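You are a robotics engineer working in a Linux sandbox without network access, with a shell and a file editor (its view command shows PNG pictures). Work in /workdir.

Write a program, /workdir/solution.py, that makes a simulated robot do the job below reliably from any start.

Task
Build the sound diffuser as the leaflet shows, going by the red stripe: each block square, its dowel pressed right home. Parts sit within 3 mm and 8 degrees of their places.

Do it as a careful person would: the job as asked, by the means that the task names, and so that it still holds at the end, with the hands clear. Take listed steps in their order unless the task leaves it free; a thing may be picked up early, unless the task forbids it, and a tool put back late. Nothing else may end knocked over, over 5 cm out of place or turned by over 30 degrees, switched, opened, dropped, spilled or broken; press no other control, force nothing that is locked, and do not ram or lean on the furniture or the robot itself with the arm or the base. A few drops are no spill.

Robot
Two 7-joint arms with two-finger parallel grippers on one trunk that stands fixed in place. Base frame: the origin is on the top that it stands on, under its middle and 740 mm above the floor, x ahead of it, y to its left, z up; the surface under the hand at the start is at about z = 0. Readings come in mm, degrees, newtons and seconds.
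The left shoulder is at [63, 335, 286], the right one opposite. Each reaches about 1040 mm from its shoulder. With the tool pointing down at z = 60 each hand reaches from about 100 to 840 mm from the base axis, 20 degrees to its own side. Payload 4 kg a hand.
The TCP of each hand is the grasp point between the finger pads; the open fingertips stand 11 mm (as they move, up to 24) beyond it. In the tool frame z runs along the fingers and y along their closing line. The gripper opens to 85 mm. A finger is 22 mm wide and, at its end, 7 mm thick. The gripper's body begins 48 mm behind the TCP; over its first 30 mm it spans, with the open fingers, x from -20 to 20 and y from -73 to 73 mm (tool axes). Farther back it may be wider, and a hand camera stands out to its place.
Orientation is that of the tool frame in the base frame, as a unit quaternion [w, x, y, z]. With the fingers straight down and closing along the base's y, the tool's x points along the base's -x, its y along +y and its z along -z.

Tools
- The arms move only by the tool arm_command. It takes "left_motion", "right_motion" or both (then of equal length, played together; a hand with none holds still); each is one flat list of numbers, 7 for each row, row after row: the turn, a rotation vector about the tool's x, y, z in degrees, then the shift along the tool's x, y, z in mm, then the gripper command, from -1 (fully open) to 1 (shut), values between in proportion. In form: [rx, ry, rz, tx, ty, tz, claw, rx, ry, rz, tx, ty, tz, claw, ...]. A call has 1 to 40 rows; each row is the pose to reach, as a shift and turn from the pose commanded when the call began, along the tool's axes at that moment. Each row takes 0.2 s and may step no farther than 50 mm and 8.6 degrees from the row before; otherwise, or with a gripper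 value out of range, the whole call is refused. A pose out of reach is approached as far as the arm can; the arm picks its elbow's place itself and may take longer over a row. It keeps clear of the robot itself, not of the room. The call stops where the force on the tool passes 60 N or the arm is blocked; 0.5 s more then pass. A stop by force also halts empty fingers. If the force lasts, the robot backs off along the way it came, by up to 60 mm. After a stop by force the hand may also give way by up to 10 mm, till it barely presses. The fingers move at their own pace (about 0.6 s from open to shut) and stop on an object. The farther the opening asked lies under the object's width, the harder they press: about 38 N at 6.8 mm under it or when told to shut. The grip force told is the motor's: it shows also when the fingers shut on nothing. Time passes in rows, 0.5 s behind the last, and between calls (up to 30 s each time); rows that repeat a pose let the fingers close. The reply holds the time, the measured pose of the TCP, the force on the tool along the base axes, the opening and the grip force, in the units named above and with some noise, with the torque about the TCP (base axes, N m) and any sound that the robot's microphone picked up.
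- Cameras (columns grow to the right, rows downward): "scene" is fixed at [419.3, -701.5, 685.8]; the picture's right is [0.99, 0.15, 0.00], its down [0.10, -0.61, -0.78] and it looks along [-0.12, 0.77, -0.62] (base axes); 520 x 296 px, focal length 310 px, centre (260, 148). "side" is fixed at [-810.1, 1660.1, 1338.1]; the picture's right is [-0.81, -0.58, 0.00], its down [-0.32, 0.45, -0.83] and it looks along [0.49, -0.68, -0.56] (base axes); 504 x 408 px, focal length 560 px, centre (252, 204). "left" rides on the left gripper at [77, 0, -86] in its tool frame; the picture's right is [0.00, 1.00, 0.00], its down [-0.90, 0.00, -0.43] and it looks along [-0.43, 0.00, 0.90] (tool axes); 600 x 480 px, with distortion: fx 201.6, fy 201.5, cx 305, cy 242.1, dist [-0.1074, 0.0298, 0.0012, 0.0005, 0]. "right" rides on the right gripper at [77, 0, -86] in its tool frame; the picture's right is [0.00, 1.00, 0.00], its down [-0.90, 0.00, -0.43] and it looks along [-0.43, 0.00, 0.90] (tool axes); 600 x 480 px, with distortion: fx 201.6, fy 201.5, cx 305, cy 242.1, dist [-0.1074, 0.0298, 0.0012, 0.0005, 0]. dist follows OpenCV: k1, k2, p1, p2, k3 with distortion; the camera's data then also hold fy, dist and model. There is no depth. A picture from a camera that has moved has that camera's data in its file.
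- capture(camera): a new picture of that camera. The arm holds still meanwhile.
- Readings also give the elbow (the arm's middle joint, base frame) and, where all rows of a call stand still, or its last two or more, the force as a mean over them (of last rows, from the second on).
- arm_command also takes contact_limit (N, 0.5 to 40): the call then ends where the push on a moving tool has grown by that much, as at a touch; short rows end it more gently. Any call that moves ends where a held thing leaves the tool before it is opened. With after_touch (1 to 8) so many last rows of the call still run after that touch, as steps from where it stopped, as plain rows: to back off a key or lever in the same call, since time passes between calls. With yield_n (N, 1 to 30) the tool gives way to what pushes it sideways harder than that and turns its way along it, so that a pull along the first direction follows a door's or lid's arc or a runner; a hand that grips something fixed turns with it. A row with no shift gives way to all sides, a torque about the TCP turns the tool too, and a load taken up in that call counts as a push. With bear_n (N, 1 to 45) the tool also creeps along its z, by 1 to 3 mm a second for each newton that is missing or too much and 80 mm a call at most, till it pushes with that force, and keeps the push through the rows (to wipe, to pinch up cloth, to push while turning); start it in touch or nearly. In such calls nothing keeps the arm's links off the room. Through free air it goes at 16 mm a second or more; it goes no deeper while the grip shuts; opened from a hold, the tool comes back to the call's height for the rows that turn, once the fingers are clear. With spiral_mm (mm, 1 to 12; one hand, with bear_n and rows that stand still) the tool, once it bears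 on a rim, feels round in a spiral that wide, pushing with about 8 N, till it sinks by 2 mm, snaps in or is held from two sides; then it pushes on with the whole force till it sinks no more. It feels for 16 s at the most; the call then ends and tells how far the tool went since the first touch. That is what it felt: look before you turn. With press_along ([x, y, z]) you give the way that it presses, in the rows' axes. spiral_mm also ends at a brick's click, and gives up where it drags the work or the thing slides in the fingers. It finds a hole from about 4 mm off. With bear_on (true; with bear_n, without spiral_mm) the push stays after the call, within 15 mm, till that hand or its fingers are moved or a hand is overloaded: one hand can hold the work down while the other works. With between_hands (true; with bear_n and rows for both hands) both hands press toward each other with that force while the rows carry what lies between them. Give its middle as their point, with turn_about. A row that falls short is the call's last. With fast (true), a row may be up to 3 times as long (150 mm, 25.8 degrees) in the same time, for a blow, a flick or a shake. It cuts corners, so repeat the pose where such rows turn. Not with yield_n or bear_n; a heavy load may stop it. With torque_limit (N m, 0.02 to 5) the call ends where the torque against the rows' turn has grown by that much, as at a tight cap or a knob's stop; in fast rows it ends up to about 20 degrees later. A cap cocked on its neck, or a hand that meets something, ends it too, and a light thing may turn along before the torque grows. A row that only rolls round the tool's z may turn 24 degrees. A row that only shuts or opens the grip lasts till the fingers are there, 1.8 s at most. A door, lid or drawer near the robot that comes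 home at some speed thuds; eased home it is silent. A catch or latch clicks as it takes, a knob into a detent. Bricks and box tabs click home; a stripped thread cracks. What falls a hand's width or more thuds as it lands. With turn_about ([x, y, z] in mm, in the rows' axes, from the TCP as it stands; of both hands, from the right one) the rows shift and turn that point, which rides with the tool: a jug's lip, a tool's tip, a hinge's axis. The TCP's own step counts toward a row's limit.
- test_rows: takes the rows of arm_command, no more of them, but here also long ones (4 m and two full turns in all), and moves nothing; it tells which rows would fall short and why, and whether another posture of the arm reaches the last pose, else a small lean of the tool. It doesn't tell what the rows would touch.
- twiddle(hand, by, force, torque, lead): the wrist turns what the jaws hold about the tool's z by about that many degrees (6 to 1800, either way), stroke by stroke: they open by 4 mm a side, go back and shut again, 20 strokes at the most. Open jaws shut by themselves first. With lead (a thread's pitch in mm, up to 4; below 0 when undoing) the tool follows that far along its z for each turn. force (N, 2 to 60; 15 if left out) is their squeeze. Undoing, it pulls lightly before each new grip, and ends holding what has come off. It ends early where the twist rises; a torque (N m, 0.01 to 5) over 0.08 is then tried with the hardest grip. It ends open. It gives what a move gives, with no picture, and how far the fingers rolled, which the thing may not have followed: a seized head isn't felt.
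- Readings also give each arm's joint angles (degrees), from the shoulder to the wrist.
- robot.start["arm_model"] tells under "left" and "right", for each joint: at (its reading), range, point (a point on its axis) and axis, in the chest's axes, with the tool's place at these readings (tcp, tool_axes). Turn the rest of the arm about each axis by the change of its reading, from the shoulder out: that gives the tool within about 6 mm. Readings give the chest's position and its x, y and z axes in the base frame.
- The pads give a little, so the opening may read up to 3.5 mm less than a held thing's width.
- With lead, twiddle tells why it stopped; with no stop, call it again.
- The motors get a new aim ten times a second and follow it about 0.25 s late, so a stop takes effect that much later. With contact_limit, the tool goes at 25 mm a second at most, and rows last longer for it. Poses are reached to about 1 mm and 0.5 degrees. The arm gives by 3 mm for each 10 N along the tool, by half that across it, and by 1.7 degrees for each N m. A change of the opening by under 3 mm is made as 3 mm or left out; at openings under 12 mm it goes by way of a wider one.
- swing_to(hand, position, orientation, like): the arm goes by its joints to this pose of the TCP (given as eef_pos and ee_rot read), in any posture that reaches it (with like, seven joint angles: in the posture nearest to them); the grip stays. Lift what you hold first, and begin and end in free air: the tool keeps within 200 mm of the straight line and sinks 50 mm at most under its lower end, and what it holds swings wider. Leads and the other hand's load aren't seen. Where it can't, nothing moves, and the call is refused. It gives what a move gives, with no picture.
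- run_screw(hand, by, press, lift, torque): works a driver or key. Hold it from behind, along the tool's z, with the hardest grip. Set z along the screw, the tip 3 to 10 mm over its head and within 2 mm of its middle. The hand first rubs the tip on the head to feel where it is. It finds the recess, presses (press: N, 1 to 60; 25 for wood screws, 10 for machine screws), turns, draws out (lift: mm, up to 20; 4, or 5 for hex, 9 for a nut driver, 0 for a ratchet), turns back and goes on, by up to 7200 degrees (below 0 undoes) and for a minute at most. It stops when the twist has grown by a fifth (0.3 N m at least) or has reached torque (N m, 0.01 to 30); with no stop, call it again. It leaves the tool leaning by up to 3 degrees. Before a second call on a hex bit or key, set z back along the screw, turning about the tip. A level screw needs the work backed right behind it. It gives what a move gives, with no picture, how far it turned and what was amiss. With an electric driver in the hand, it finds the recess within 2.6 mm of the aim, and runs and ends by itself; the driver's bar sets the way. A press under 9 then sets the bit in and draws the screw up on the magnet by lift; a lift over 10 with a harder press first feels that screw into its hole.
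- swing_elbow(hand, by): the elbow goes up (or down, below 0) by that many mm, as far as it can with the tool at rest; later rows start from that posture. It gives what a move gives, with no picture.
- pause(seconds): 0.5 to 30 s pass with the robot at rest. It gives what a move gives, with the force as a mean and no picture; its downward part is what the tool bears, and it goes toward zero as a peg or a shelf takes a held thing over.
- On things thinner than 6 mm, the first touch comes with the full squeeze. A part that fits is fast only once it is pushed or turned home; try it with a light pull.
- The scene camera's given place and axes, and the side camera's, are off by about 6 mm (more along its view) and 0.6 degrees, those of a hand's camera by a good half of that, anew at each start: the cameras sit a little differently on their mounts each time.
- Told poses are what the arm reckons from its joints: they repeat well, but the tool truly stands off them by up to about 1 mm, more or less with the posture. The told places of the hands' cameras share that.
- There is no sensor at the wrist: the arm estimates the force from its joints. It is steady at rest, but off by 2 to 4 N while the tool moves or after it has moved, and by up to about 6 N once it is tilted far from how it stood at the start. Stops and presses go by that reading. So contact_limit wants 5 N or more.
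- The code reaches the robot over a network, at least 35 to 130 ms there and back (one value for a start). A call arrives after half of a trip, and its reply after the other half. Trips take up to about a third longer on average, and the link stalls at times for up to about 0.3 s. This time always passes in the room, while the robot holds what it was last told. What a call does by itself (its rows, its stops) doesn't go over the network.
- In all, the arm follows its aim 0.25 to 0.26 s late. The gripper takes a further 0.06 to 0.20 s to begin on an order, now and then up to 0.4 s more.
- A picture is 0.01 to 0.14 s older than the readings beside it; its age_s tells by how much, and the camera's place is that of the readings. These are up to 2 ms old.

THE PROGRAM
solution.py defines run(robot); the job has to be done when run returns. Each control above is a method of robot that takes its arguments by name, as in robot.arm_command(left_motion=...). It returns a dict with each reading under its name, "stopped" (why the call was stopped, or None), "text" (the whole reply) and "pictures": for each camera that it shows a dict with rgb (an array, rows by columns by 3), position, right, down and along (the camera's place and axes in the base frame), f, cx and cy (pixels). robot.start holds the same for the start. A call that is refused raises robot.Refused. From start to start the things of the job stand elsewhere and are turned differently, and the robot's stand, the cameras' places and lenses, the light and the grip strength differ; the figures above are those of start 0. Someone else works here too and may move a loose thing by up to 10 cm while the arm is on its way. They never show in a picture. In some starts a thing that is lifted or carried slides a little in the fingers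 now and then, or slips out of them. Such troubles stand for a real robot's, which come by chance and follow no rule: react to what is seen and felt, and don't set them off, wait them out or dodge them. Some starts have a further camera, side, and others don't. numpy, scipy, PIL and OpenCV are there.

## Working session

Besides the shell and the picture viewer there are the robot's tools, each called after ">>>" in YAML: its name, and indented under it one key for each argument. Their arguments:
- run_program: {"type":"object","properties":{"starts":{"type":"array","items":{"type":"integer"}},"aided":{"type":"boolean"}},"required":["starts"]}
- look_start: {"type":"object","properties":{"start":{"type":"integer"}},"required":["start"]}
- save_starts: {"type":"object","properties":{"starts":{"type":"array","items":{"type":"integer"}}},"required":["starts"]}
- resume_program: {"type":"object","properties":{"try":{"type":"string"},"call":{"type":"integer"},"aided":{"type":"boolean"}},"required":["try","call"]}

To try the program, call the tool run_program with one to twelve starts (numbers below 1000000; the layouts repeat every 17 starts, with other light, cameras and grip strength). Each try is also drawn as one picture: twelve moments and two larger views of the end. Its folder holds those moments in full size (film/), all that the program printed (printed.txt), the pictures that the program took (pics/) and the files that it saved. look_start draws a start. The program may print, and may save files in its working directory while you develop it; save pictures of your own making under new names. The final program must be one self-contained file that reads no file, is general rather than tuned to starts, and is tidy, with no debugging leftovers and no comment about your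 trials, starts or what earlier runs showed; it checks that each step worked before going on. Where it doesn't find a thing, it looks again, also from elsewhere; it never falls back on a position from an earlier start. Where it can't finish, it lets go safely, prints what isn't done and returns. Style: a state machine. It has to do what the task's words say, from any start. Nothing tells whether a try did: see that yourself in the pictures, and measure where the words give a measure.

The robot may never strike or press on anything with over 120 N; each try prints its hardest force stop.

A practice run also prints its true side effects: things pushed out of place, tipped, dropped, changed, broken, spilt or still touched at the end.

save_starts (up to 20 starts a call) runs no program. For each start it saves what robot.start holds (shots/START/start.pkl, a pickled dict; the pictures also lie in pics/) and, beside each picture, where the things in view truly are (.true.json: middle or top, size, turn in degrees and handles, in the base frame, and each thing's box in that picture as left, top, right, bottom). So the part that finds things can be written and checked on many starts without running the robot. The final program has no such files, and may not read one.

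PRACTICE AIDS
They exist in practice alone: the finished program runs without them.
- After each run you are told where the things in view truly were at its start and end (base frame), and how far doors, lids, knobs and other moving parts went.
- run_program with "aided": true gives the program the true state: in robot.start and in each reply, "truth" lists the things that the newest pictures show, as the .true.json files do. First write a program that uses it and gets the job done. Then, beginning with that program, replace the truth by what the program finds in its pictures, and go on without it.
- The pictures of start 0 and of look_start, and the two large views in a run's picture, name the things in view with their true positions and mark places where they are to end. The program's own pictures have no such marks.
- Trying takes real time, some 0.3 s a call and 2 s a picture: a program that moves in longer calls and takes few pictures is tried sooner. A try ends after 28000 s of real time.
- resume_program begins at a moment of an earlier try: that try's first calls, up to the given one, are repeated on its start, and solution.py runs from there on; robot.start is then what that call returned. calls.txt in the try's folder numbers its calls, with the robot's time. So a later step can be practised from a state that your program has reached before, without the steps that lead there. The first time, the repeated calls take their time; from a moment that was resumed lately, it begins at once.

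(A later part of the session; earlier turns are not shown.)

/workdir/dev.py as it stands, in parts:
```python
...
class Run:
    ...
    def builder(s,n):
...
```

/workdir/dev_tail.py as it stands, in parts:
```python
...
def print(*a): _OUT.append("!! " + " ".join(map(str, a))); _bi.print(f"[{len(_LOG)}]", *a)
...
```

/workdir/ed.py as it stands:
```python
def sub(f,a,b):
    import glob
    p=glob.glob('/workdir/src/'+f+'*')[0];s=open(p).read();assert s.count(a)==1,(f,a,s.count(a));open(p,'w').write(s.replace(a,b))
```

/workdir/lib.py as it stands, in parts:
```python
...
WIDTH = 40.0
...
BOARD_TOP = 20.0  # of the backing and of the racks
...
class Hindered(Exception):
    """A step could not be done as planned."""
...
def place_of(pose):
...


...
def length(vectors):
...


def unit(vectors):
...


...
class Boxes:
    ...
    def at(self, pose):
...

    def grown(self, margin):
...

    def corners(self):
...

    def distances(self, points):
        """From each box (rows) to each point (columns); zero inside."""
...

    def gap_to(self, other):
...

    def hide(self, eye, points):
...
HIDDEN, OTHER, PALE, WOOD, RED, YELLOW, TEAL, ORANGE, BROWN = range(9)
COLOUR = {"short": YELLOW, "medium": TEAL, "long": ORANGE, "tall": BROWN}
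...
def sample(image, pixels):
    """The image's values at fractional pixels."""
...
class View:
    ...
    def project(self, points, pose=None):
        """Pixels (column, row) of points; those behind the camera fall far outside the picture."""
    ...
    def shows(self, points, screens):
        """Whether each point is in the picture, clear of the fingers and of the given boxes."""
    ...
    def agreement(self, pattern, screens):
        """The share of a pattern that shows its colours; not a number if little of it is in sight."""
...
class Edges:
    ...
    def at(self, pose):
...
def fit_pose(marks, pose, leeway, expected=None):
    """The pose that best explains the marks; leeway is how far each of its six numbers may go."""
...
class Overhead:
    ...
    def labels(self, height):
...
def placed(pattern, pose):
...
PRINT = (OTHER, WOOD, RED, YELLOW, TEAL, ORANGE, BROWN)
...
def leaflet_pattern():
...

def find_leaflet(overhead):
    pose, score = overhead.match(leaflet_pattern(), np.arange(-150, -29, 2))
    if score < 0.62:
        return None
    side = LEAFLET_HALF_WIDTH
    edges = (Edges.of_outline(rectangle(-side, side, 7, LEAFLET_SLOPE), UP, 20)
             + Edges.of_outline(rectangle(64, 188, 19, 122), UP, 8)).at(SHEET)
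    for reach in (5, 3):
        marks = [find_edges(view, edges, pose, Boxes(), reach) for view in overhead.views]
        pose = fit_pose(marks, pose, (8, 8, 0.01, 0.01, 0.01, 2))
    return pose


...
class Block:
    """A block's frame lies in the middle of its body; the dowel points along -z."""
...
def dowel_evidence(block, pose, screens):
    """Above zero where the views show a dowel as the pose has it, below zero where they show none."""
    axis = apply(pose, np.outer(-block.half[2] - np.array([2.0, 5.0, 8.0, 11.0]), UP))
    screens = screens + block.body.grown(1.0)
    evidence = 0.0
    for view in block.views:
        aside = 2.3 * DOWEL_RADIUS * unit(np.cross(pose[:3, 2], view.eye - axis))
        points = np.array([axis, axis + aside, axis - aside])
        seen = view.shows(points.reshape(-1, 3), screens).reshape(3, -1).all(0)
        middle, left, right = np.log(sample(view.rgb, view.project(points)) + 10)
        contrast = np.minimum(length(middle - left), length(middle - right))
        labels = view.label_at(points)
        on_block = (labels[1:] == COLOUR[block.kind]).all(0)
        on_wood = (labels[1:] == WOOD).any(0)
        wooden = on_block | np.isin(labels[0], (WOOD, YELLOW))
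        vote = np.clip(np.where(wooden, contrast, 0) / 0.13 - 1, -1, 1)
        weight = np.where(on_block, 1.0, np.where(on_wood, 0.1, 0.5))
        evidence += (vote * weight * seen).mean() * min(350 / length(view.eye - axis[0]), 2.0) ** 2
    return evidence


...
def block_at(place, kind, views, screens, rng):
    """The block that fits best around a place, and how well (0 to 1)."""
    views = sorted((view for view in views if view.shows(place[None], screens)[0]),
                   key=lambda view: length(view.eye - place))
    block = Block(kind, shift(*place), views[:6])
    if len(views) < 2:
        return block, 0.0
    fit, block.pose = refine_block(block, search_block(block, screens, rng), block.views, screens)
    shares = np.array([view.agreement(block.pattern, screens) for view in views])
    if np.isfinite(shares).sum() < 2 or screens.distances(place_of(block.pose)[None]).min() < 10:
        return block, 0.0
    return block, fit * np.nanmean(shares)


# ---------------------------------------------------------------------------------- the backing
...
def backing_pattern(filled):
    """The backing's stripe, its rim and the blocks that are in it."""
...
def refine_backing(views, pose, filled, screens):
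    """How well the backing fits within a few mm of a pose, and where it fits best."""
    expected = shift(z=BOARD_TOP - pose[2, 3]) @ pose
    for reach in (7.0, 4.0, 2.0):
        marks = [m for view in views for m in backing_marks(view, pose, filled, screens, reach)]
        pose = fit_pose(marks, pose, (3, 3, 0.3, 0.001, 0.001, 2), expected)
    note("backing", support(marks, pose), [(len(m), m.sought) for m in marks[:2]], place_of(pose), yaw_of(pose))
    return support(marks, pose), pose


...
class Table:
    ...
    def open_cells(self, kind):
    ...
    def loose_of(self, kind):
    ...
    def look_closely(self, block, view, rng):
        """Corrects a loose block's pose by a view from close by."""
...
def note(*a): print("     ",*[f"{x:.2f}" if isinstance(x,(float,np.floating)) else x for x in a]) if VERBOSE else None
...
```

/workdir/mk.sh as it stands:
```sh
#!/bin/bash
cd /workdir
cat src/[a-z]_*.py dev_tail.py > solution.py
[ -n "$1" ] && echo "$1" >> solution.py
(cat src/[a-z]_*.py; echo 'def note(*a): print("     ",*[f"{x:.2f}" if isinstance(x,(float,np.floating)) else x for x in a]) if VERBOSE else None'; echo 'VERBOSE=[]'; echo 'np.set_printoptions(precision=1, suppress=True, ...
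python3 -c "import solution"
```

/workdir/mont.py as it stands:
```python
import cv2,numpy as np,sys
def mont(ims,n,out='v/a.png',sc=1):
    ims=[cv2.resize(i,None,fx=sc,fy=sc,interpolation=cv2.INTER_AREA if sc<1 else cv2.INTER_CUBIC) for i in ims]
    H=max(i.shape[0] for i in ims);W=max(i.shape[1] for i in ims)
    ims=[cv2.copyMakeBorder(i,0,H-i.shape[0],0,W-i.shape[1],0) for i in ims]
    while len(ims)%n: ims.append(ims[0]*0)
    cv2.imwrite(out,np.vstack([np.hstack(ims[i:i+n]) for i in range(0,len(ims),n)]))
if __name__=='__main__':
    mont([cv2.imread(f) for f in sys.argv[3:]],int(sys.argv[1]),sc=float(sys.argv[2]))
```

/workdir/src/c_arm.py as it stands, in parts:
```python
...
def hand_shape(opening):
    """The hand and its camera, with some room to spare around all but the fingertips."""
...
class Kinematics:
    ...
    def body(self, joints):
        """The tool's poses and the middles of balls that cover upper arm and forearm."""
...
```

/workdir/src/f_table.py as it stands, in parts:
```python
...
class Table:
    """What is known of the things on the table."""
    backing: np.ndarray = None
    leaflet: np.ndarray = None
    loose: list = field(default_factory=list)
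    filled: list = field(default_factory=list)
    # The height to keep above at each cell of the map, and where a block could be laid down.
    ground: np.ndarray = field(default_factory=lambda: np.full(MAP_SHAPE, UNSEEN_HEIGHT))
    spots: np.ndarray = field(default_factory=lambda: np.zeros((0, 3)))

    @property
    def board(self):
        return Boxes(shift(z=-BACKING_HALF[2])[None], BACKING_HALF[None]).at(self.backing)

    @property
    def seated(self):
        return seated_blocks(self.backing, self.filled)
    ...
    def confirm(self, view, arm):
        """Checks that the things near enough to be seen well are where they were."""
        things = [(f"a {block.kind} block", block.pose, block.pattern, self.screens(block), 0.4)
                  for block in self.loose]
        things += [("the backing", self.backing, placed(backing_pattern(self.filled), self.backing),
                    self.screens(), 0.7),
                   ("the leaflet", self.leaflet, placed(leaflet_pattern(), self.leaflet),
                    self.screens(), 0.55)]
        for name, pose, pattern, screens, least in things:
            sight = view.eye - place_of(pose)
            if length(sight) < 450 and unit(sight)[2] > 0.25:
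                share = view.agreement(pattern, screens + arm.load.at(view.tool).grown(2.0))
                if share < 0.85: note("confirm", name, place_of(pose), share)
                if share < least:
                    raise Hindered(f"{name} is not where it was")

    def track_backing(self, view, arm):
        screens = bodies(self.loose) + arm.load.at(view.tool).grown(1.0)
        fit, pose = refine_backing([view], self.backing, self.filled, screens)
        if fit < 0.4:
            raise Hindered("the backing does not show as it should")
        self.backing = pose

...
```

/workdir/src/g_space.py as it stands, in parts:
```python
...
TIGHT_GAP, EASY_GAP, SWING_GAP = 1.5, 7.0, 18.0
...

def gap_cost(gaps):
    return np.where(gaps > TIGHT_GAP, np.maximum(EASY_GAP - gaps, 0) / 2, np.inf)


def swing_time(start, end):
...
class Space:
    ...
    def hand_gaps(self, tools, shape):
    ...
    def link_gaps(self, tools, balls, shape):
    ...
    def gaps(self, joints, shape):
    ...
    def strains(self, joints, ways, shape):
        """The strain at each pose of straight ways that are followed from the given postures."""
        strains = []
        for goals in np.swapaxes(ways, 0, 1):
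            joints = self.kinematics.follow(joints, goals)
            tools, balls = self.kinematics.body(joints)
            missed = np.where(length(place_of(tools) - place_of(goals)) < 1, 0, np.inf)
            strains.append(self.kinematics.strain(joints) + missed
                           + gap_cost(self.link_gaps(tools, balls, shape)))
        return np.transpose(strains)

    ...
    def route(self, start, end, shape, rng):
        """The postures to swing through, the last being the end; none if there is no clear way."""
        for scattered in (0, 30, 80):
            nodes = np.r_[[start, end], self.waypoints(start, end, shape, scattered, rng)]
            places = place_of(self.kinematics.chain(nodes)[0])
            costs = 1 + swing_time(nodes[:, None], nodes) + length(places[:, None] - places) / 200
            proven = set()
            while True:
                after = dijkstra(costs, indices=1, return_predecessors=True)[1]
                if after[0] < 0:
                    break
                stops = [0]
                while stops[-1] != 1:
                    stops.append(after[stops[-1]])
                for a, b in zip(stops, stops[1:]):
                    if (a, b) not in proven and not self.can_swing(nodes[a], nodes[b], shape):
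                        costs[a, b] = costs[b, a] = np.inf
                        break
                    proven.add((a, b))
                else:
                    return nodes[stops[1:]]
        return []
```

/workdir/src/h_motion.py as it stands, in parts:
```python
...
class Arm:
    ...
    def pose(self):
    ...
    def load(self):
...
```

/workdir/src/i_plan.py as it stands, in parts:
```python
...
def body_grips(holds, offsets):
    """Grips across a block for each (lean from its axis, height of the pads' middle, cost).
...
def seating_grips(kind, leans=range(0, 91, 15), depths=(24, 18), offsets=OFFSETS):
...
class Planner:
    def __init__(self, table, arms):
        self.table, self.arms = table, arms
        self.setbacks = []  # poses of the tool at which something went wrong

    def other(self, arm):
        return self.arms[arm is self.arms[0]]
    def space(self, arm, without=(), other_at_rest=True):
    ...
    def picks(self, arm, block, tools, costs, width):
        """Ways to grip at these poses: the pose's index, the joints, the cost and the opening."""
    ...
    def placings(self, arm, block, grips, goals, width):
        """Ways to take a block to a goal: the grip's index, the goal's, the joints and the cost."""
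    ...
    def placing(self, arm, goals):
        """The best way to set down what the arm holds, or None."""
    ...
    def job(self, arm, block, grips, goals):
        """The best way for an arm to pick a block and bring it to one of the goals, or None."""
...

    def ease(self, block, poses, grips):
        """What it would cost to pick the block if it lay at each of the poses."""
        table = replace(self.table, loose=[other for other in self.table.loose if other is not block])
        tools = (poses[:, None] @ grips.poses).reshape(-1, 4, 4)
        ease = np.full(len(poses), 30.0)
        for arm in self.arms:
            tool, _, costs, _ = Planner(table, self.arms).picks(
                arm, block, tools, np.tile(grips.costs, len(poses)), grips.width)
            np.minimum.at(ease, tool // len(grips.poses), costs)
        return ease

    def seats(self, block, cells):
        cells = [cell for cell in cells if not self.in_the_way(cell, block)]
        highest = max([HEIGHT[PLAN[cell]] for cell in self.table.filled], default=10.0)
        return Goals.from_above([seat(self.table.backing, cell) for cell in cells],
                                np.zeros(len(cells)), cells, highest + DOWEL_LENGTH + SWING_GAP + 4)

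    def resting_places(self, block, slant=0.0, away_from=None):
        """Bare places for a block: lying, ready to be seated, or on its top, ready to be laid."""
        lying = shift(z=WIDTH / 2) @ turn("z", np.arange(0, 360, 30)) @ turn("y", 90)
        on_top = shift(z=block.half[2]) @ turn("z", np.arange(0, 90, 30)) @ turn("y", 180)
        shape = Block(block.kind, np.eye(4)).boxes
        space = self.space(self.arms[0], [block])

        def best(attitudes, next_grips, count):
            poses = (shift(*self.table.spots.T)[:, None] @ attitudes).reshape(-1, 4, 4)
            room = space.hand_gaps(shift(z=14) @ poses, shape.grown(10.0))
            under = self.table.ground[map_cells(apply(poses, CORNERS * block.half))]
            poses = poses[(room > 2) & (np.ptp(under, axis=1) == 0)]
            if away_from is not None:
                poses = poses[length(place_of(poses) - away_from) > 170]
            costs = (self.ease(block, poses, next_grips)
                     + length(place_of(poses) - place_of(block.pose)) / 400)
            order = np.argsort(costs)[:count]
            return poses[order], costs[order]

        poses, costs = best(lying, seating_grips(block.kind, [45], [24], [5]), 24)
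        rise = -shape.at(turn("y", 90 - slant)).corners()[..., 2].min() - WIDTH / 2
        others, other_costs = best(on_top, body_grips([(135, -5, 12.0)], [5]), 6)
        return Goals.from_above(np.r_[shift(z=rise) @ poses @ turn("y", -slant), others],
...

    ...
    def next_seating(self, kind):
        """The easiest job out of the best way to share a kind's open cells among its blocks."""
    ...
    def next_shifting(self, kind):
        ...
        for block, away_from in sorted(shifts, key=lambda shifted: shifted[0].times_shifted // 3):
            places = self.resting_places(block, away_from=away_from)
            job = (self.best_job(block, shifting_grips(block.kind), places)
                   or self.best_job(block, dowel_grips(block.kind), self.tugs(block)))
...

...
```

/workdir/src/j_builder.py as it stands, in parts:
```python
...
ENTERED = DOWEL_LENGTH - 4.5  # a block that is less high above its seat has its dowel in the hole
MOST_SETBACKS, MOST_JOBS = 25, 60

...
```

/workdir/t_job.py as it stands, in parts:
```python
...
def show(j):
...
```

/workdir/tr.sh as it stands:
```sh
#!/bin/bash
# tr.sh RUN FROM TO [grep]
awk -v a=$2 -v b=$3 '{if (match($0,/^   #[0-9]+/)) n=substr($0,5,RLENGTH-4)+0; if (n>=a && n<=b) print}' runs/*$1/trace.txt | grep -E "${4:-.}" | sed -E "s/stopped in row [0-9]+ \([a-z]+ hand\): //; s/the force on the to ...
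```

```bash
cd /workdir && ./tr.sh 012_start8 128 215 'JOB|swing|!!|<15|refus' | cut -c1-110;  ./tr.sh 012_start9 300 312 'JOB|swing|!!|<15|refus' | cut -c1-110; grep -c refused runs/012_*/trace.txt | tr '\n' ' '
```

```text
JOB short [ 26.7 -442.8 19.8] axis[-0.7 0.7 0. ] right cost 17.8 phi 120 cam -0.9 lean 31 open 62.0 -> [ 68. -
 #129 swing r [61.5, -474.3, 98.6] F[-0.4, -3.4, -0.3] o84.7 3.9 
!! carry: there is no clear way for the right arm
 #139 swing r [279.9, -519.7, 329.3] F[0.5, -0.7, -1.1] o40.0 4.8 
 #140 swing l [259.8, 140.1, 320.4] F[0.7, 1.5, -1.6] o84.7 0.2 
 #143 swing l [379.7, 290.1, 329.5] F[-0.9, 1.4, -0.7] o84.7 14.7 
 #146 swing l [200.3, 539.9, 319.9] F[0.4, 0.7, -1.6] o84.7 4.7 
 #149 swing l [280.2, 520.2, 329.7] F[-0.6, 1.4, -1.0] o84.7 1.7 
 #152 swing r [260.4, -139.9, 320.1] F[0.8, -0.2, -0.9] o40.0 3.1 
 #155 swing r [380.2, -290.4, 329.5] F[-0.6, 0.1, 0.1] o40.0 12.2 
 #158 swing r [200.2, -540.2, 320.0] F[1.3, -0.2, -0.6] o40.0 3.4 
 #161 swing r [279.9, -519.7, 330.1] F[-0.6, 0.3, -1.6] o40.0 0.5 
 #164 swing r [238.1, -303.4, 347.2] F[2.5, -0.4, -0.8] o40.0 0.3 
 #165 swing r [-55.5, -150.2, 204.4] F[0.4, 0.2, -0.5] o40.0 6.1 
 #166 swing r [63.0, -162.5, 83.5] F[1.1, 0.9, 1.5] o40.0 2.3 
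JOB short [ 71.5 -167.1 19.5] axis[ 0.9 -0.5 0. ] left cost 7.4 phi 45 cam -0.7 lean 44 open 62.0 -> (0, 0)
!! approach: there is no clear way for the right arm
 #175 swing r [42.5, -151.5, 208.9] F[-0.4, -0.3, -0.6] o51.9 0.3 
 #176 swing r [260.2, -140.8, 320.0] F[0.6, -0.9, 0.1] o51.9 1.1 
 #180 swing r [380.1, -290.4, 330.2] F[1.3, -0.9, 0.3] o84.7 15.8 
 #183 swing r [199.3, -540.2, 319.9] F[1.4, -1.9, -0.5] o84.7 5.6 
 #186 swing r [280.5, -520.2, 329.7] F[0.2, -1.7, 0.3] o84.7 2.7 
JOB short [ 69.3 -166.8 19.2] axis[ 0.9 -0.5 -0. ] left cost 7.2 phi 45 cam -0.7 lean 46 open 62.0 -> (0, 0)
 #189 swing l [353.3, -78.9, 223.5] F[-0.9, -0.3, -1.4] o84.7 0.5 
 #190 swing l [125.6, -199.8, 79.0] F[-1.1, 0.5, -2.4] o84.7 0.3 
 #199 swing l [216.5, -216.2, 124.3] F[-3.9, 0.5, -1.9] o40.0 2.8 
 #200 swing l [454.7, -142.7, 140.3] F[-0.8, 1.0, -2.7] o40.0 0.7 
 #201 swing l [329.3, -4.3, 146.5] F[0.8, -1.4, -1.8] o40.0 2.6 
 #202 swing l [215.6, -189.5, 112.9] F[1.3, 1.8, -1.0] o40.0 1.5 
JOB medium [198.2 78.3 47.8] axis[0. 0. 1.] left cost 2.4 phi 15 cam -0.3 lean 15 open 62.0 -> (2, 1)
JOB tall [375.1 169.4 80.4] axis[-0. 0. 1.] right cost 2.0 phi 0 cam 0.0 lean 0 open 62.0 -> (1, 0)
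 #301 swing r [374.5, 170.0, 209.1] F[-0.8, -2.8, 0.7] o52.0 2.8 
JOB tall [ 519.2 -370.1 20.5] axis[1. 0. 0.] right cost 12.7 phi 60 cam 0.9 lean 29 open 62.0 -> (2, 2)
!! approach: there is no clear way for the right arm
 #305 swing r [499.5, -42.7, 321.4] F[-0.3, -0.9, 0.2] o62.0 0.7 
 #306 swing r [279.6, -520.2, 330.5] F[0.7, 0.6, -1.1] o62.0 12.7 
 #307 swing l [259.6, 140.1, 320.4] F[1.2, -0.6, 0.1] o52.0 7.4 
 #311 swing l [379.9, 289.7, 329.4] F[1.1, -2.1, -0.5] o85.2 8.6 
runs/012_start10/trace.txt:0 runs/012_start11/trace.txt:1 runs/012_start12/trace.txt:0 runs/012_start13/trace.txt:0 runs/012_start14/trace.txt:0 runs/012_start15/trace.txt:0 runs/012_start4/trace.txt:0 runs/012_start5/trace.txt:0 runs/012_start6/trace.txt:0 runs/012_start7/trace.txt:0 runs/012_start8/trace.txt:1 runs/012_start9/trace.txt:0 
```

```bash
cd /workdir && grep -h refused runs/012_*/trace.txt; cat > t_route.py <<'EOF'
from dev import *
cases=[]
R=Run('012_start8');b,v=R.builder(137);a=b.arm;a.claw=1
p=b.planner.placing(a,b.planner.resting_places(a.held));cases.append((b,a,p.joints,a.shape))
b,v=R.builder(174);a=b.arm;cases.append((b,a,a.rest,a.shape))
R=Run('012_start9');b,v=R.builder(304);a=b.arm
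blk=max(b.table.loose,key=lambda k:k.pose[0,3]);j=b.planner.job(a,blk,seating_grips('tall'),b.planner.seats(blk,[(2,2)]));cases.append((b,a,j.joints,a.shape))
for b,a,q,sh in cases:
    sp=b.planner.space(a,other_at_rest=False);print(a.joints,q,sp.gaps(np.array([a.joints,q]),sh))
    out=[]
    for s in range(6):
        t0=time.time();r=sp.route(a.joints,q,sh,np.random.default_rng(s));out.append(f'{len(r)}/{swing_time(np.r_[[a.joints],r][1:],np.r_[[a.joints],r][:-1]).sum() if len(r) else 0:.0f}s/{time.time()-t0:.1f}')
    print(out)
EOF
python3 t_route.py
```

```text
      refused [  13.    35.2    1.8  114.    26.3   54.  -151.1] [-34.1  23.5   0.1 132.3 -52.8  73.6 -21.4]
      refused [ 39.3  44.9  -0.9 104.4 -98.1  29.1 135.8] [ 39.   18.8   0.1 116.8 -73.8  32.8 -71. ]
[-108.3   48.5  -59.2  142.    49.8   61.3  -41.1] [119.2  28.1   0.1 137.6  22.1  42.8  10.8] [13.8 16.8]
['3/12s/0.2', '0/0s/0.7', '3/13s/0.2', '3/14s/0.5', '0/0s/0.5', '3/15s/0.6']
[118.   31.8  -4.2 133.   23.3  45.6   7.2] [-41.   -2.3   0.1 104.5   0.   77.7 151.1] [ 7.5 23. ]
['2/10s/0.2', '2/9s/0.2', '0/0s/0.3', '0/0s/0.5', '3/10s/0.3', '3/11s/0.3']
[ 56.7  43.   -2.8  60.9   2.4  76.4 119.5] [ -7.3  68.9   0.   32.1  -3.4 108.2  10. ] [23.  14.9]
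['3/9s/0.2', '3/9s/0.2', '3/7s/0.4', '3/8s/0.5', '4/8s/0.6', '3/6s/0.4']
```

```bash
cd /workdir && cat > t_seat.py <<'EOF'
from dev import *
R=Run(sys.argv[1]);b,v=R.builder(min(R.snap,key=lambda k:abs(k-int(sys.argv[2]))));t=b.table;blk=t.loose_of(t.due)[0];print(t.open_cells(t.due),place_of(blk.pose),blk.pose[:3,2])
for a in b.arms:
  for lean in range(0,91,15):
    g=seating_grips(blk.kind,[lean],[24],[0]);n=len(g.poses)//4
    i,goal,j,c=b.planner.placings(a,blk,g.poses[:n],b.planner.seats(blk,t.open_cells(t.due)),40)
    print(a.side,lean,[(f"cam{g.poses[k][2,0]:+.1f}",g.costs[k].round(1),c[i==k].min(initial=np.inf).round(1)) for k in range(n)])
print(t.spots)
EOF
python3 t_seat.py 012_start15 291 | sed 's/np.float64//g' | tr '\n' ' '
```

```text
[(2, 2)] [ 428.3 -508.1   19.6] [-0.5 -0.9 -0. ] left 0 [('cam+0.0', (0.0), (0.0))] left 15 [('cam+0.3', (4.4), (0.0)), ('cam-0.3', (0.2), (0.0))] left 30 [('cam+0.5', (inf), (0.1)), ('cam-0.5', (0.6), (0.1))] left 45 [('cam+0.7', (inf), (0.3)), ('cam-0.7', (1.3), (0.3))] left 60 [('cam+0.9', (8.2), (1.4)), ('cam-0.9', (2.4), (1.4))] left 75 [('cam+1.0', (3.8), (4.4)), ('cam-1.0', (3.8), (4.4))] left 90 [('cam+1.0', (5.4), (inf)), ('cam-1.0', (5.4), (inf))] right 0 [('cam+0.0', (0.0), (1.9))] right 15 [('cam+0.3', (4.4), (0.0)), ('cam-0.3', (0.2), (0.0))] right 30 [('cam+0.5', (inf), (1.0)), ('cam-0.5', (0.6), (0.1))] right 45 [('cam+0.7', (inf), (1.7)), ('cam-0.7', (1.3), (1.9))] right 60 [('cam+0.9', (8.2), (inf)), ('cam-0.9', (2.4), (inf))] right 75 [('cam+1.0', (3.8), (inf)), ('cam-1.0', (3.8), (inf))] right 90 [('cam+1.0', (5.4), (inf)), ('cam-1.0', (5.4), (inf))] [[  36. -132.    0.]  [ 168.  272.    0.]  [  44. -200.    0.]  [ 480.  120.    0.]  [ 400.  -68.    0.]  [ 108.   88.    0.]  [ 472. -456.    0.]  [ 400.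 -164.    0.]  [ 396. -220.    0.]  [ 264. -516.    0.]  [ 220. -340.   20.]  [ 420.  -16.    0.]  [ 428. -508.    0.]  [ 220. -416.   20.]  [ 220.  156.   20.]  [ 532.   96.    0.]  [  20.  104.    0.]  [ 132. -264.    0.]  [ 360.  160.   20.]  [ 112.   32.    0.]  [ 120.  244.    0.]  [ 220.  292.    0.]  [ 364. -416.   20.]  [ 456.  172.    0.]] 
```

```bash
cd /workdir && cat > t.py <<'EOF'
from dev import *
R=Run('012_start15');b,v=R.builder(291);t=b.table;blk=t.loose_of(t.due)[0]
g=seating_grips('tall');G=b.planner.seats(blk,[(2,2)])
for a in b.arms:
    i,j,c,o=b.planner.picks(a,blk,blk.pose@g.poses,g.costs,40)
    for k in np.unique(i):
        _,goal,jj,cc=b.planner.placings(a,blk,g.poses[[k]],G,40)
        print(a.side,k,f'{g.poses[k][2,0]:+.2f}',place_of(g.poses[k]),c[i==k].min().round(1),cc)
a=b.arms[1];g0=seating_grips('tall',[45],[24],[0,5,10])
for k in range(6):
    _,goal,jj,cc=b.planner.placings(a,blk,g0.poses[[k]],G,40);print(k,goal,jj,cc)
EOF
python3 t.py
```

```text
right 47 -0.71 [-7.7  0.  59.9] 6.2 [2.7 3.6 4.1 4.4 7.2 1.9 3.7 2.8 6.6]
right 48 -0.71 [-12.7   0.   59.9] 5.2 [2.7 3.6 4.2 4.4 7.3 0.8 2.7 1.7]
right 49 -0.71 [-17.7   0.   59.9] 6.1 [2.7 3.6 4.3 4.4 7.4 0.9 2.8 1.7]
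right 50 -0.71 [-22.7   0.   59.9] 7.7 [2.7 3.6 4.4 4.4 1.  2.9 1.7]
right 51 -0.71 [-27.7   0.   59.9] 9.8 [2.7 3.6 4.5 4.4 2.7 4.7 3.4]
right 67 -0.87 [-9.4  0.  57. ] 3.8 []
right 68 -0.87 [-14.4   0.   57. ] 3.3 []
right 69 -0.87 [-19.4   0.   57. ] 4.2 []
right 70 -0.87 [-24.4   0.   57. ] 5.8 []
right 71 -0.87 [-29.4   0.   57. ] 7.9 []
right 77 -0.87 [-9.4  0.  63. ] 5.4 []
right 78 -0.87 [-14.4   0.   63. ] 4.8 []
right 79 -0.87 [-19.4   0.   63. ] 5.7 []
right 80 -0.87 [-24.4   0.   63. ] 7.3 []
right 81 -0.87 [-29.4   0.   63. ] 9.4 []
right 87 -0.97 [-10.5   0.   52.5] 4.4 []
right 88 -0.97 [-15.5   0.   52.5] 4.3 []
right 89 -0.97 [-20.5   0.   52.5] 5.2 []
right 90 -0.97 [-25.5   0.   52.5] 6.7 []
right 91 -0.97 [-30.5   0.   52.5] 8.9 []
right 97 -0.97 [-10.5   0.   58.5] 5.9 []
right 98 -0.97 [-15.5   0.   58.5] 5.8 []
right 99 -0.97 [-20.5   0.   58.5] 6.7 []
right 100 -0.97 [-25.5   0.   58.5] 8.2 []
right 101 -0.97 [-30.5   0.   58.5] 10.4 []
right 107 -1.00 [-10.9   0.   47. ] 5.4 []
right 108 -1.00 [-15.9   0.   47. ] 5.7 []
right 109 -1.00 [-20.9   0.   47. ] 6.6 []
right 110 -1.00 [-25.9   0.   47. ] 8.2 []
right 111 -1.00 [-30.9   0.   47. ] 10.3 []
right 117 -1.00 [-10.9   0.   53. ] 6.9 []
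right 118 -1.00 [-15.9   0.   53. ] 7.2 []
right 119 -1.00 [-20.9   0.   53. ] 8.1 []
right 120 -1.00 [-25.9   0.   53. ] 9.7 []
right 121 -1.00 [-30.9   0.   53. ] 11.8 []
right 306 +0.87 [-9.4  0.  57. ] 9.7 []
right 307 +0.87 [-14.4   0.   57. ] 7.2 []
right 308 +0.87 [-19.4   0.   57. ] 6.1 []
right 309 +0.87 [-24.4   0.   57. ] 5.8 []
right 310 +0.87 [-29.4   0.   57. ] 7.9 []
right 316 +0.87 [-9.4  0.  63. ] 11.2 []
right 317 +0.87 [-14.4   0.   63. ] 8.7 []
right 318 +0.87 [-19.4   0.   63. ] 7.6 []
right 319 +0.87 [-24.4   0.   63. ] 7.3 []
right 320 +0.87 [-29.4   0.   63. ] 9.4 []
right 326 +0.97 [-10.5   0.   52.5] 4.4 []
right 327 +0.97 [-15.5   0.   52.5] 4.3 []
right 328 +0.97 [-20.5   0.   52.5] 5.2 []
right 329 +0.97 [-25.5   0.   52.5] 6.7 []
right 330 +0.97 [-30.5   0.   52.5] 8.9 []
right 336 +0.97 [-10.5   0.   58.5] 5.9 []
right 337 +0.97 [-15.5   0.   58.5] 5.8 []
right 338 +0.97 [-20.5   0.   58.5] 6.7 []
right 339 +0.97 [-25.5   0.   58.5] 8.2 []
right 340 +0.97 [-30.5   0.   58.5] 10.4 []
right 346 +1.00 [-10.9   0.   47. ] 5.4 []
right 347 +1.00 [-15.9   0.   47. ] 5.7 []
right 348 +1.00 [-20.9   0.   47. ] 6.6 []
right 349 +1.00 [-25.9   0.   47. ] 8.2 []
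right 350 +1.00 [-30.9   0.   47. ] 10.3 []
right 356 +1.00 [-10.9   0.   53. ] 6.9 []
right 357 +1.00 [-15.9   0.   53. ] 7.2 []
right 358 +1.00 [-20.9   0.   53. ] 8.1 []
right 359 +1.00 [-25.9   0.   53. ] 9.7 []
right 360 +1.00 [-30.9   0.   53. ] 11.8 []
0 [2 2 2 2 3 3 3] [[  26.    20.3    0.1  101.8  -17.3   99.7  159.1]
 [   1.1   24.4  -34.8  100.9  -11.4   96.3  146.1]
 [ -16.8   37.6  -68.7  100.4   -0.7   93.7  125.2]
 [  72.2   33.8   71.1  103.4  -26.   112.7 -168.9]
 [  71.    21.8    0.1   99.4   14.7  101.5 -162.1]
 [  96.    23.9   35.2  100.3    9.3   98.8 -148.8]
 [  29.3   39.5  -68.9   97.9   26.4  113.8  163.1]] [5.2 3.6 4.4 7.5 3.7 1.7 5.5]
1 [2 2 2 2 3 3] [[  25.7   20.8    0.1  101.   -17.1  100.1  159.3]
 [   1.    25.   -34.8  100.1  -11.1   96.7  146. ]
 [ -16.7   38.2  -68.7   99.5   -0.2   94.2  124.9]
 [  71.5   34.5   71.1  102.5  -26.2  113.2 -168.3]
 [  71.2   22.4    0.    98.5   14.5  101.9 -162.2]
 [  96.    24.5   35.2   99.4    9.    99.1 -148.6]] [5.2 3.6 4.4 7.3 3.7 1.7]
2 [2 2 2 2 3 3] [[  25.5   21.4    0.   100.1  -17.   100.4  159.4]
 [   0.9   25.5  -34.8   99.2  -10.7   97.   145.9]
 [ -16.5   38.9  -68.7   98.7    0.3   94.8  124.7]
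 [  70.7   35.1   71.1  101.7  -26.3  113.7 -167.7]
 [  71.4   23.     0.    97.6   14.4  102.3 -162.4]
 [  96.    25.1   35.2   98.5    8.7   99.5 -148.5]] [5.2 3.6 4.4 7.4 3.7 1.7]
3 [0 0 0 0 0 1 1 1 1] [[ 26.   20.3   0.1 101.8 -17.3  99.7 -20.9]
 [  1.   24.4 -34.8 100.9 -11.4  96.3 -33.9]
 [ 51.7  22.3  35.1 102.8 -21.6 104.1  -8.5]
 [-16.8  37.6 -68.7 100.4  -0.7  93.7 -54.8]
 [ 72.2  33.8  71.1 103.4 -26.  112.7  11.1]
 [ 70.9  21.8   0.1  99.4  14.7 101.5  17.9]
 [ 46.6  26.  -34.8  98.5  20.  105.6   4.1]
 [ 96.   23.9  35.2 100.3   9.3  98.8  31.2]
 [ 29.3  39.5 -68.9  97.9  26.4 113.8 -16.9]] [2.7 3.6 4.1 4.4 7.2 1.9 3.7 2.8 6.6]
4 [0 0 0 0 0 1 1 1] [[ 25.7  20.8   0.1 101.  -17.1 100.1 -20.7]
 [  1.   25.  -34.8 100.1 -11.   96.7 -34. ]
 [ 51.2  22.8  35.2 101.9 -21.6 104.5  -8.1]
 [-16.7  38.2 -68.7  99.5  -0.2  94.2 -55.1]
 [ 71.5  34.5  71.1 102.5 -26.2 113.2  11.7]
 [ 71.2  22.4   0.   98.5  14.5 101.9  17.8]
 [ 47.1  26.6 -34.8  97.6  20.1 106.    3.8]
 [ 96.   24.5  35.2  99.4   9.   99.1  31.4]] [2.7 3.6 4.2 4.4 7.3 0.8 2.7 1.7]
5 [0 0 0 0 0 1 1 1] [[ 25.5  21.4   0.1 100.1 -17.  100.4 -20.6]
 [  0.9  25.5 -34.8  99.2 -10.7  97.  -34.1]
 [ 50.7  23.4  35.2 101.1 -21.6 104.9  -7.8]
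 [-16.5  38.9 -68.7  98.7   0.3  94.8 -55.3]
 [ 70.7  35.2  71.1 101.7 -26.3 113.7  12.3]
 [ 71.4  23.    0.   97.6  14.4 102.2  17.7]
 [ 47.5  27.2 -34.8  96.7  20.1 106.4   3.5]
 [ 96.   25.1  35.2  98.5   8.7  99.5  31.5]] [2.7 3.6 4.3 4.4 7.4 0.9 2.8 1.7]
```

```bash
cd /workdir && ./tr.sh 012_start15 271 330 'JOB|close|grip '; python3 t_job.py 012_start15 291 1; python3 dev.py 012_start15 crop 276 291 295 309
```

```text
JOB tall [ 344.9 -564.8 18.8] axis[-0. -1. -0.] right cost 7.6 phi 90 cam -1.0 lean 1 open 62.0 -> [ 400. -164. 20.]
 close tall 0.92 0.94 [-0.9 1.8 0.2 0.2 0.1 0.9]
== grip t=544 #277
 grip 32.69 [ 0.5 0.1 0.8 -0. -0. -0.2]
 grip 37.94 [ 0.5 -0.1 -0. 0.2 0.2 -0. ]
 close tall 0.95 0.95 [-0.2 0.6 -0.1 -0.2 0.5 0.2]
JOB tall [ 428.9 -508.2 19.8] axis[-0.5 -0.9 -0. ] right cost 5.1 phi 90 cam -1.0 lean 1 open 62.0 -> [ 428. -508. 20.]
 close tall 0.97 0.97 [-0.1 0. -0. -0. 0.1 0. ]
== grip t=573 #295
 grip 39.14 [ 0.2 -0.1 0.2 -0.1 -0.2 0.1]
 grip 39.35 [-0. 0. 0. -0. 0. 0.]
 close tall 0.97 0.97 [-0.2 0.9 -0.4 -0.1 0.5 0.1]
JOB tall [ 429.4 -508.9 19.9] axis[-0.5 -0.9 -0. ] right cost 5.1 phi 90 cam -1.0 lean 1 open 62.0 -> [ 428. -508. 20.]
 close tall 0.98 0.84 [ 0. -0.1 -0.1 -0. -0. 0.1]
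== grip t=600 #313
 grip 37.72 [ 0.3 0. 0. 0.3 -0.4 -0.2]
 grip 37.94 [-0. -0. -0. 0. -0. -0.1]
 close tall 0.97 0.97 [-0.4 0.7 -0.7 -0.3 0.8 0.4]
JOB tall [ 429.2 -508.4 20. ] axis[-0.5 -0.9 -0. ] right cost 5.0 phi 90 cam -1.0 lean 1 open 62.0 -> [ 428. -508. 20.]
JOB tall [ 428.3 -508.1   19.6] axis[-0.5 -0.9 -0. ] right cost 8.8 phi 45 cam -0.7 lean 45 open 62.0 -> (2, 2)
0 163 MB
```

View /workdir/v/a.png

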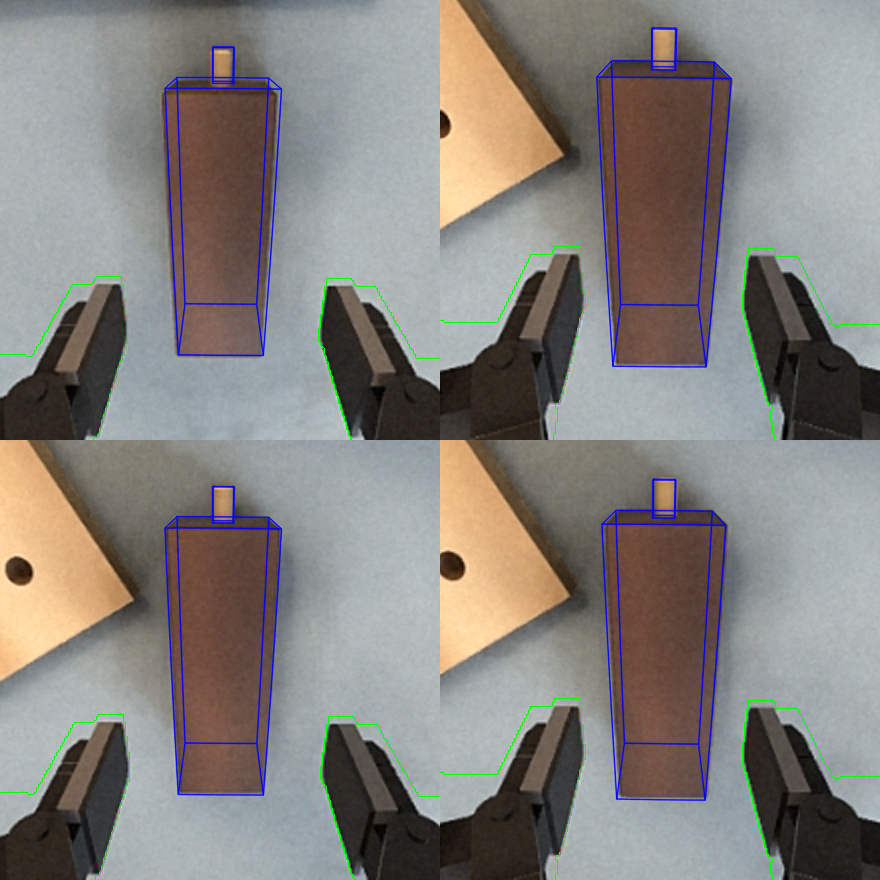

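```bash
cd /workdir && cat > t.py <<'EOF'
from t_job import *
R=Run('012_start15');b,v=R.builder(291);t=b.table;blk=t.loose_of(t.due)[0]
print(len(t.loose),[(k,len(s['loose'])) for k,s in R.snap.items() if 260<k<330])
t.look_closely(blk,v,b.rng);show(b.planner.next_seating('tall'))
g=seating_grips('tall');a=b.arms[1]
i,j,c,o=b.planner.picks(a,blk,blk.pose@g.poses,g.costs,40);print(np.c_[i,j,c][i<60])
blk.pose=R.snap[291]['loose'][0][1]
i,j,c,o=b.planner.picks(a,blk,blk.pose@g.poses,g.costs,40);print(np.c_[i,j,c][i<60])
sp=b.planner.space(a);tools,balls=a.kinematics.body(j[i<60]);print(sp.link_gaps(tools,balls,hand_shape(40)),sp.hand_gaps(tools,hand_shape(62)),balls[:,-1])
EOF
python3 t.py
```

```text
1 [(263, 1), (271, 2), (277, 1), (282, 0), (285, 0), (291, 1), (295, 1), (300, 0), (303, 0), (309, 1), (313, 1), (318, 0), (321, 0), (327, 1)]
none
[]
[[  47.   -66.4   50.6    0.    94.5  -37.4   70.2  150.6    6.2]
 [  47.   -86.8   56.9  -34.7   93.5  -11.1   60.3  127.1    7.1]
 [  47.  -100.8   74.9  -69.2   93.    25.8   63.8   94.     8. ]
 [  48.   -66.4   50.1    0.    94.4  -37.2   70.7  150.3    5.2]
 [  48.   -86.8   56.3  -34.7   93.5  -11.3   60.8  127.     6.1]
 [  48.  -100.8   74.2  -69.1   92.9   25.1   64.    94.2    7. ]
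 [  49.   -66.4   49.5    0.    94.4  -37.1   71.1  149.9    6.1]
 [  49.   -86.8   55.7  -34.7   93.5  -11.6   61.4  127.     7. ]
 [  49.  -100.7   73.5  -69.1   92.9   24.4   64.3   94.3    7.9]
 [  50.   -66.4   49.     0.    94.4  -37.    71.6  149.5    7.7]
 [  50.   -86.8   55.1  -34.7   93.4  -11.9   61.9  126.9    8.5]
 [  50.   -45.1   53.2   35.3   95.3  -55.2   88.3  165.5   10.7]
 [  50.  -100.7   72.9  -69.1   92.8   23.7   64.5   94.5    9.4]
 [  51.   -66.4   48.4    0.    94.3  -36.9   72.1  149.1    9.8]
 [  51.   -86.8   54.6  -34.7   93.4  -12.2   62.4  126.7   10.7]
 [  51.   -45.1   52.6   35.2   95.2  -54.9   88.6  165.1   12.7]
 [  51.  -100.7   72.2  -69.1   92.8   23.    64.8   94.7   11.6]]
[2.4 2.3 2.3 2.4 2.3 2.3 2.4 2.3 2.2 2.3 2.3 2.4 2.2 2.3 2.3 2.4 2.2] [23. 23. 23. 23. 23. 23. 23. 23. 23. 23. 23. 23. 23. 23. 23. 23. 23.] [[ 263.6 -792.6  295.1]
 [ 263.6 -792.7  295. ]
 [ 263.7 -792.7  295. ]
 [ 263.6 -792.6  300.1]
 [ 263.6 -792.7  300. ]
 [ 263.6 -792.7  300. ]
 [ 263.6 -792.6  305.1]
 [ 263.6 -792.7  305. ]
 [ 263.6 -792.8  305. ]
 [ 263.6 -792.7  310.1]
 [ 263.6 -792.7  310. ]
 [ 263.6 -792.6  310.1]
 [ 263.6 -792.8  310. ]
 [ 263.6 -792.7  315.1]
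 [ 263.6 -792.7  315. ]
 [ 263.6 -792.6  315.1]
 [ 263.6 -792.8  315. ]]
```

```bash
cd /workdir && cat > e1.py <<'EOF'
from ed import sub
# dowel against its own block
sub('e_', '''        on_block = (labels[1:] == COLOUR[block.kind]).all(0)
        on_wood = (labels[1:] == WOOD).any(0)
        wooden = on_block | np.isin(labels[0], (WOOD, YELLOW))
        vote = np.clip(np.where(wooden, contrast, 0) / 0.13 - 1, -1, 1)
''', '''        on_block = block.body.hide(view.eye, axis + 30 * unit(axis - view.eye))
        on_wood = (labels[1:] == WOOD).any(0)
        wooden = on_block | np.isin(labels[0], (WOOD, YELLOW))
        vote = np.clip(wooden * contrast / np.where(on_block, 0.45, 0.13) - 1, -1, 1)
''')
# a block has to rest on something
sub('e_', '''    if np.isfinite(shares).sum() < 2 or screens.distances(place_of(block.pose)[None]).min() < 10:
        return block, 0.0
    return block, fit * np.nanmean(shares)
''', '''    if np.isfinite(shares).sum() < 2 or screens.distances(place_of(block.pose)[None]).min() < 10:
        return block, 0.0
    afloat = block.body.corners()[..., 2].min() > BOARD_TOP + WIDTH + 6 and screens.gap_to(block.body) > 6
    return block, 0.0 if afloat else fit * np.nanmean(shares)
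''')
sub('f_', '''        if fit < 0.4:
            raise Hindered(f"the {block.kind} block does not show as it should")
''', '''        if fit < 0.45 or view.agreement(Block(block.kind, pose).pattern, screens) < 0.25:
            raise Hindered(f"the {block.kind} block does not show as it should")
''')
# leaflet
sub('e_', '''def find_leaflet(overhead):
''', '''def leaflet_agreement(view, pose, screens):
    """How often the sheet's blank places look lighter than its printed ones, if they are in sight."""
    lights = []
    for colours in ((PALE,), PRINT):
        points = np.concatenate([part[0] for part in placed(leaflet_pattern(), pose) if part[1] == colours])
        seen = view.shows(points, screens)
        if seen.mean() < 0.4:
            return np.nan
        lights.append(sample(view.rgb, view.project(points[seen]))[:, 2] + 10)
    return np.mean(lights[0][:, None] > 1.15 * lights[1])


def find_leaflet(overhead):
''')
s=open('src/f_table.py').read()
a=s.index('        things = [(f"a {block.kind} block"');b=s.index('    def track_backing')
s=s[:a]+'''        load = arm.load.at(view.tool).grown(2.0)
        screens, board = self.screens() + load, placed(backing_pattern(self.filled), self.backing)
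        things = [(f"a {block.kind} block", block.pose, 0.4,
                   view.agreement(block.pattern, self.screens(block) + load)) for block in self.loose]
        things += [("the backing", self.backing, 0.7, view.agreement(board, screens)),
                   ("the leaflet", self.leaflet, 0.58, leaflet_agreement(view, self.leaflet, screens))]
        for name, pose, least, share in things:
            sight, case = view.eye - place_of(pose), np.r_[place_of(pose), view.eye / 8]
            if length(sight) < 450 and unit(sight)[2] > 0.25 and share < 0.85: note("confirm", name, place_of(pose), share)
            if (share < least and length(sight) < 450 and unit(sight)[2] > 0.25
                    and all(length(case - other) > 10 for other in self.doubted)):
                self.doubted.append(case)
                raise Hindered(f"{name} is not where it was")

'''+s[b:]
open('src/f_table.py','w').write(s)
sub('f_', '''    filled: list = field(default_factory=list)
''', '''    filled: list = field(default_factory=list)
    # Places that looked wrong, and from where; a thing found there once more is not doubted again.
    doubted: list = field(default_factory=list)
''')
sub('e_', '''    """How well the backing fits within a few mm of a pose, and where it fits best."""
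''', '''    """How well the backing fits near a pose (not a number if hidden), and where it fits best."""
''')
sub('e_', '''        pose = fit_pose(marks, pose, (3, 3, 0.3, 0.001, 0.001, 2), expected)
''', '''        if sum(m.sought for m in marks) < 10:
            return np.nan, expected
        pose = fit_pose(marks, pose, (3, 3, 0.3, 0.001, 0.001, 2), expected)
''')
sub('g_', "for scattered in (0, 30, 80):", "for scattered in (0, 30) + 8 * (80,):")
sub('g_', '''def gap_cost(gaps):
    return np.where(gaps > TIGHT_GAP, np.maximum(EASY_GAP - gaps, 0) / 2, np.inf)
''', '''def gap_cost(gaps, easy=EASY_GAP):
    return np.where(gaps > TIGHT_GAP, 3.5 * np.maximum(1 - gaps / easy, 0), np.inf)
''')
sub('g_', "+ gap_cost(self.link_gaps(tools, balls, shape)))", "+ gap_cost(self.link_gaps(tools, balls, shape), SWING_GAP))")
s=open('src/i_plan.py').read()
a=s.index('    def ease(');b=s.index('    def seats(')
s=s[:a]+'''    def ease(self, block, poses, grips, goals=None):
        """What it would cost to pick the block, and take it to a goal, from each of the poses."""
        table = replace(self.table, loose=[other for other in self.table.loose if other is not block])
        tools = (poses[:, None] @ grips.poses).reshape(-1, 4, 4)
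        ease = np.full(len(poses), 30.0)
        for arm in self.arms:
            onward = np.full(len(grips.poses), 12.0)
            if goals and goals.cells:
                grip, _, _, costs = self.placings(arm, block, grips.poses, goals, grips.width)
                np.minimum.at(onward, grip, costs)
            tool, _, costs, _ = Planner(table, self.arms).picks(
                arm, block, tools, np.tile(grips.costs + onward, len(poses)), grips.width)
            np.minimum.at(ease, tool // len(grips.poses), costs)
        return ease + sum(8.0 * (length(place_of(poses) - place_of(pose)) < 25)
                          * (poses[:, :3, 2] @ pose[:3, 2] > 0.95) for pose in self.awkward)

'''+s[b:]
open('src/i_plan.py','w').write(s)
sub('i_', '''        self.setbacks = []  # poses of the tool at which something went wrong
''', '''        self.setbacks = []  # poses of the tool at which something went wrong
        self.awkward = []  # poses from which a block had to be shifted
''')
sub('i_', "def best(attitudes, next_grips, count):", "def best(count, attitudes, *next_move):")
sub('i_', '''            costs = (self.ease(block, poses, next_grips)
                     + length(place_of(poses) - place_of(block.pose)) / 400)
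''', '''            costs = (self.ease(block, poses, *next_move) + np.maximum(180 - poses[:, 0, 3], 0) / 30
                     + length(place_of(poses) - place_of(block.pose)) / 400)
''')
sub('i_', "best(lying, seating_grips(block.kind, [45], [24], [5]), 24)", """best(24, lying, seating_grips(block.kind, [45, 60], [24], [5]),
                            self.seats(block, self.table.open_cells(block.kind)))""")
sub('i_', "best(on_top, body_grips([(135, -5, 12.0)], [5]), 6)", "best(6, on_top, body_grips([(135, -5, 2.0)], [5]))")
sub('i_', '''            places = self.resting_places(block, away_from=away_from)
''', '''            self.awkward.append(block.pose)
            places = self.resting_places(block, away_from=away_from)
''')
sub('j_', "MOST_SETBACKS, MOST_JOBS = 25, 60", "MOST_SETBACKS, MOST_JOBS = 25, 45")
EOF
python3 e1.py && ./mk.sh && python3 t_job.py 012_start15 271 3 && python3 t_route.py | grep /; cat t_tables.py
```

```text
JOB tall [243.6 -69.   79.8] axis[ 0. -0.  1.] left cost 1.5 phi 0 cam 0.0 lean 0 open 62.0 -> (1, 0)
1 186 MB
JOB tall [ 344.9 -564.8   18.8] axis[-0. -1. -0.] right cost 8.4 phi 90 cam -1.0 lean 1 open 62.0 -> (array([ 400., -164.,   20.]), array([-0., -1.,  0.]))
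2 256 MB
JOB tall [ 400. -164.   20.] axis[-0. -1.  0.] right cost 8.0 phi 45 cam -0.7 lean 45 open 62.0 -> (2, 2)
0 256 MB
['4/11s/0.1', '4/11s/0.1', '4/11s/0.2', '4/11s/0.2', '4/11s/0.1', '4/11s/0.2']
['2/10s/0.2', '2/9s/0.2', '3/11s/1.2', '3/10s/0.7', '3/10s/0.2', '3/11s/0.3']
['3/9s/0.2', '3/9s/0.2', '3/7s/0.4', '3/8s/0.5', '4/8s/0.6', '3/6s/0.4']
import os;os.environ['OMP_NUM_THREADS']=os.environ['OPENBLAS_NUM_THREADS']='1'
from lib import *
from data import *
import time,sys
from multiprocessing import Pool
def do(run):
    st,P,T=load(run)
    class R: start=st
    b=Builder(R);M={a.side:a.mount for a in b.arms};t0=time.time()
    V=[View(p,M[c],fingers(85)+PALM,MAST+b.arms[0].kinematics.column+b.arms[1].kinematics.column) for c,p in P];t=b.table
    ok=t.find_fixtures(V),[t.calibrate([v for v in V if v.mount is m]) for m in M.values()]
    t.find_loose(V,b.arms,b.rng)
    err=[]
    for k in t.loose:
        c=place_of(k.pose@shift(z=-6.5));err.append(min(length(c-x['centre']) for x in T if x['name']==k.kind+' block'))
    msg=f"{run} {ok} {sum(t.missing(None).values())} {np.sort(err)[::-1][:3]} {time.time()-t0:.0f}s"
    for v in V:
        try: t.confirm(v,b.arms[0])
        except Hindered as e: msg+=' '+str(e)
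    S=[]
    allb=t.screens()
    for v in V:
        for k in t.loose:
            for ax in range(3):
                for s in(-1,1):
                    n=s*k.pose[:3,ax];p=np.random.uniform(-1,1,(12,3))*(k.half-6);p[:,ax]=s*k.half[ax]
                    if ax==2 and s==-1: continue
                    p=apply(k.pose,p);d=length(v.eye-p[0])
                    if unit(v.eye-p[0])@n<0.3 or d>520: continue
                    ok=v.shows(p,t.screens(k).grown(4.))
                    S+=[(COLOUR[k.kind],*c,n[2]) for c in sample(v.rgb,v.project(p)[None])[0][ok]]
        def add(lab,p):
            ok=v.shows(p,allb.grown(6.))&(length(v.eye-p)<520)&(unit(v.eye-p)[:,2]>0.4)
            S.extend((lab,*c,1) for c in sample(v.rgb,v.project(p)[None])[0][ok])
        pat=placed(backing_pattern([]),t.backing);add(RED,pat[0][0]);add(WOOD,pat[1][0])
        for x in T:
            if x['name'] in('block rack','block stand'):
                add(WOOD,apply(shift(*x['centre'][:2],20)@turn('z',x['yaw']),np.random.uniform(-1,1,(40,3))*(np.array(x['size'])/2-8)*[1,1,0]))
        x,y,_=BACKING_HALF+12;add(PALE,apply(t.backing,np.r_[grid((-x,x),np.linspace(-y,y,5)),grid(np.linspace(-x,x,5),(-y,y))]))
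    return run,({k:v for k,v in st.items() if k!='pictures'},t.backing,t.leaflet,[(k.kind,k.pose) for k in t.loose],t.ground,t.spots),np.array(S),msg
if __name__=='__main__':
    out=Pool(2).map(do,RUNS)
    for o in out: print(o[3])
    pickle.dump({o[0]:o[1] for o in out},open('tables2.pkl','wb'));pickle.dump({o[0]:o[2] for o in out},open('samples.pkl','wb'))
```

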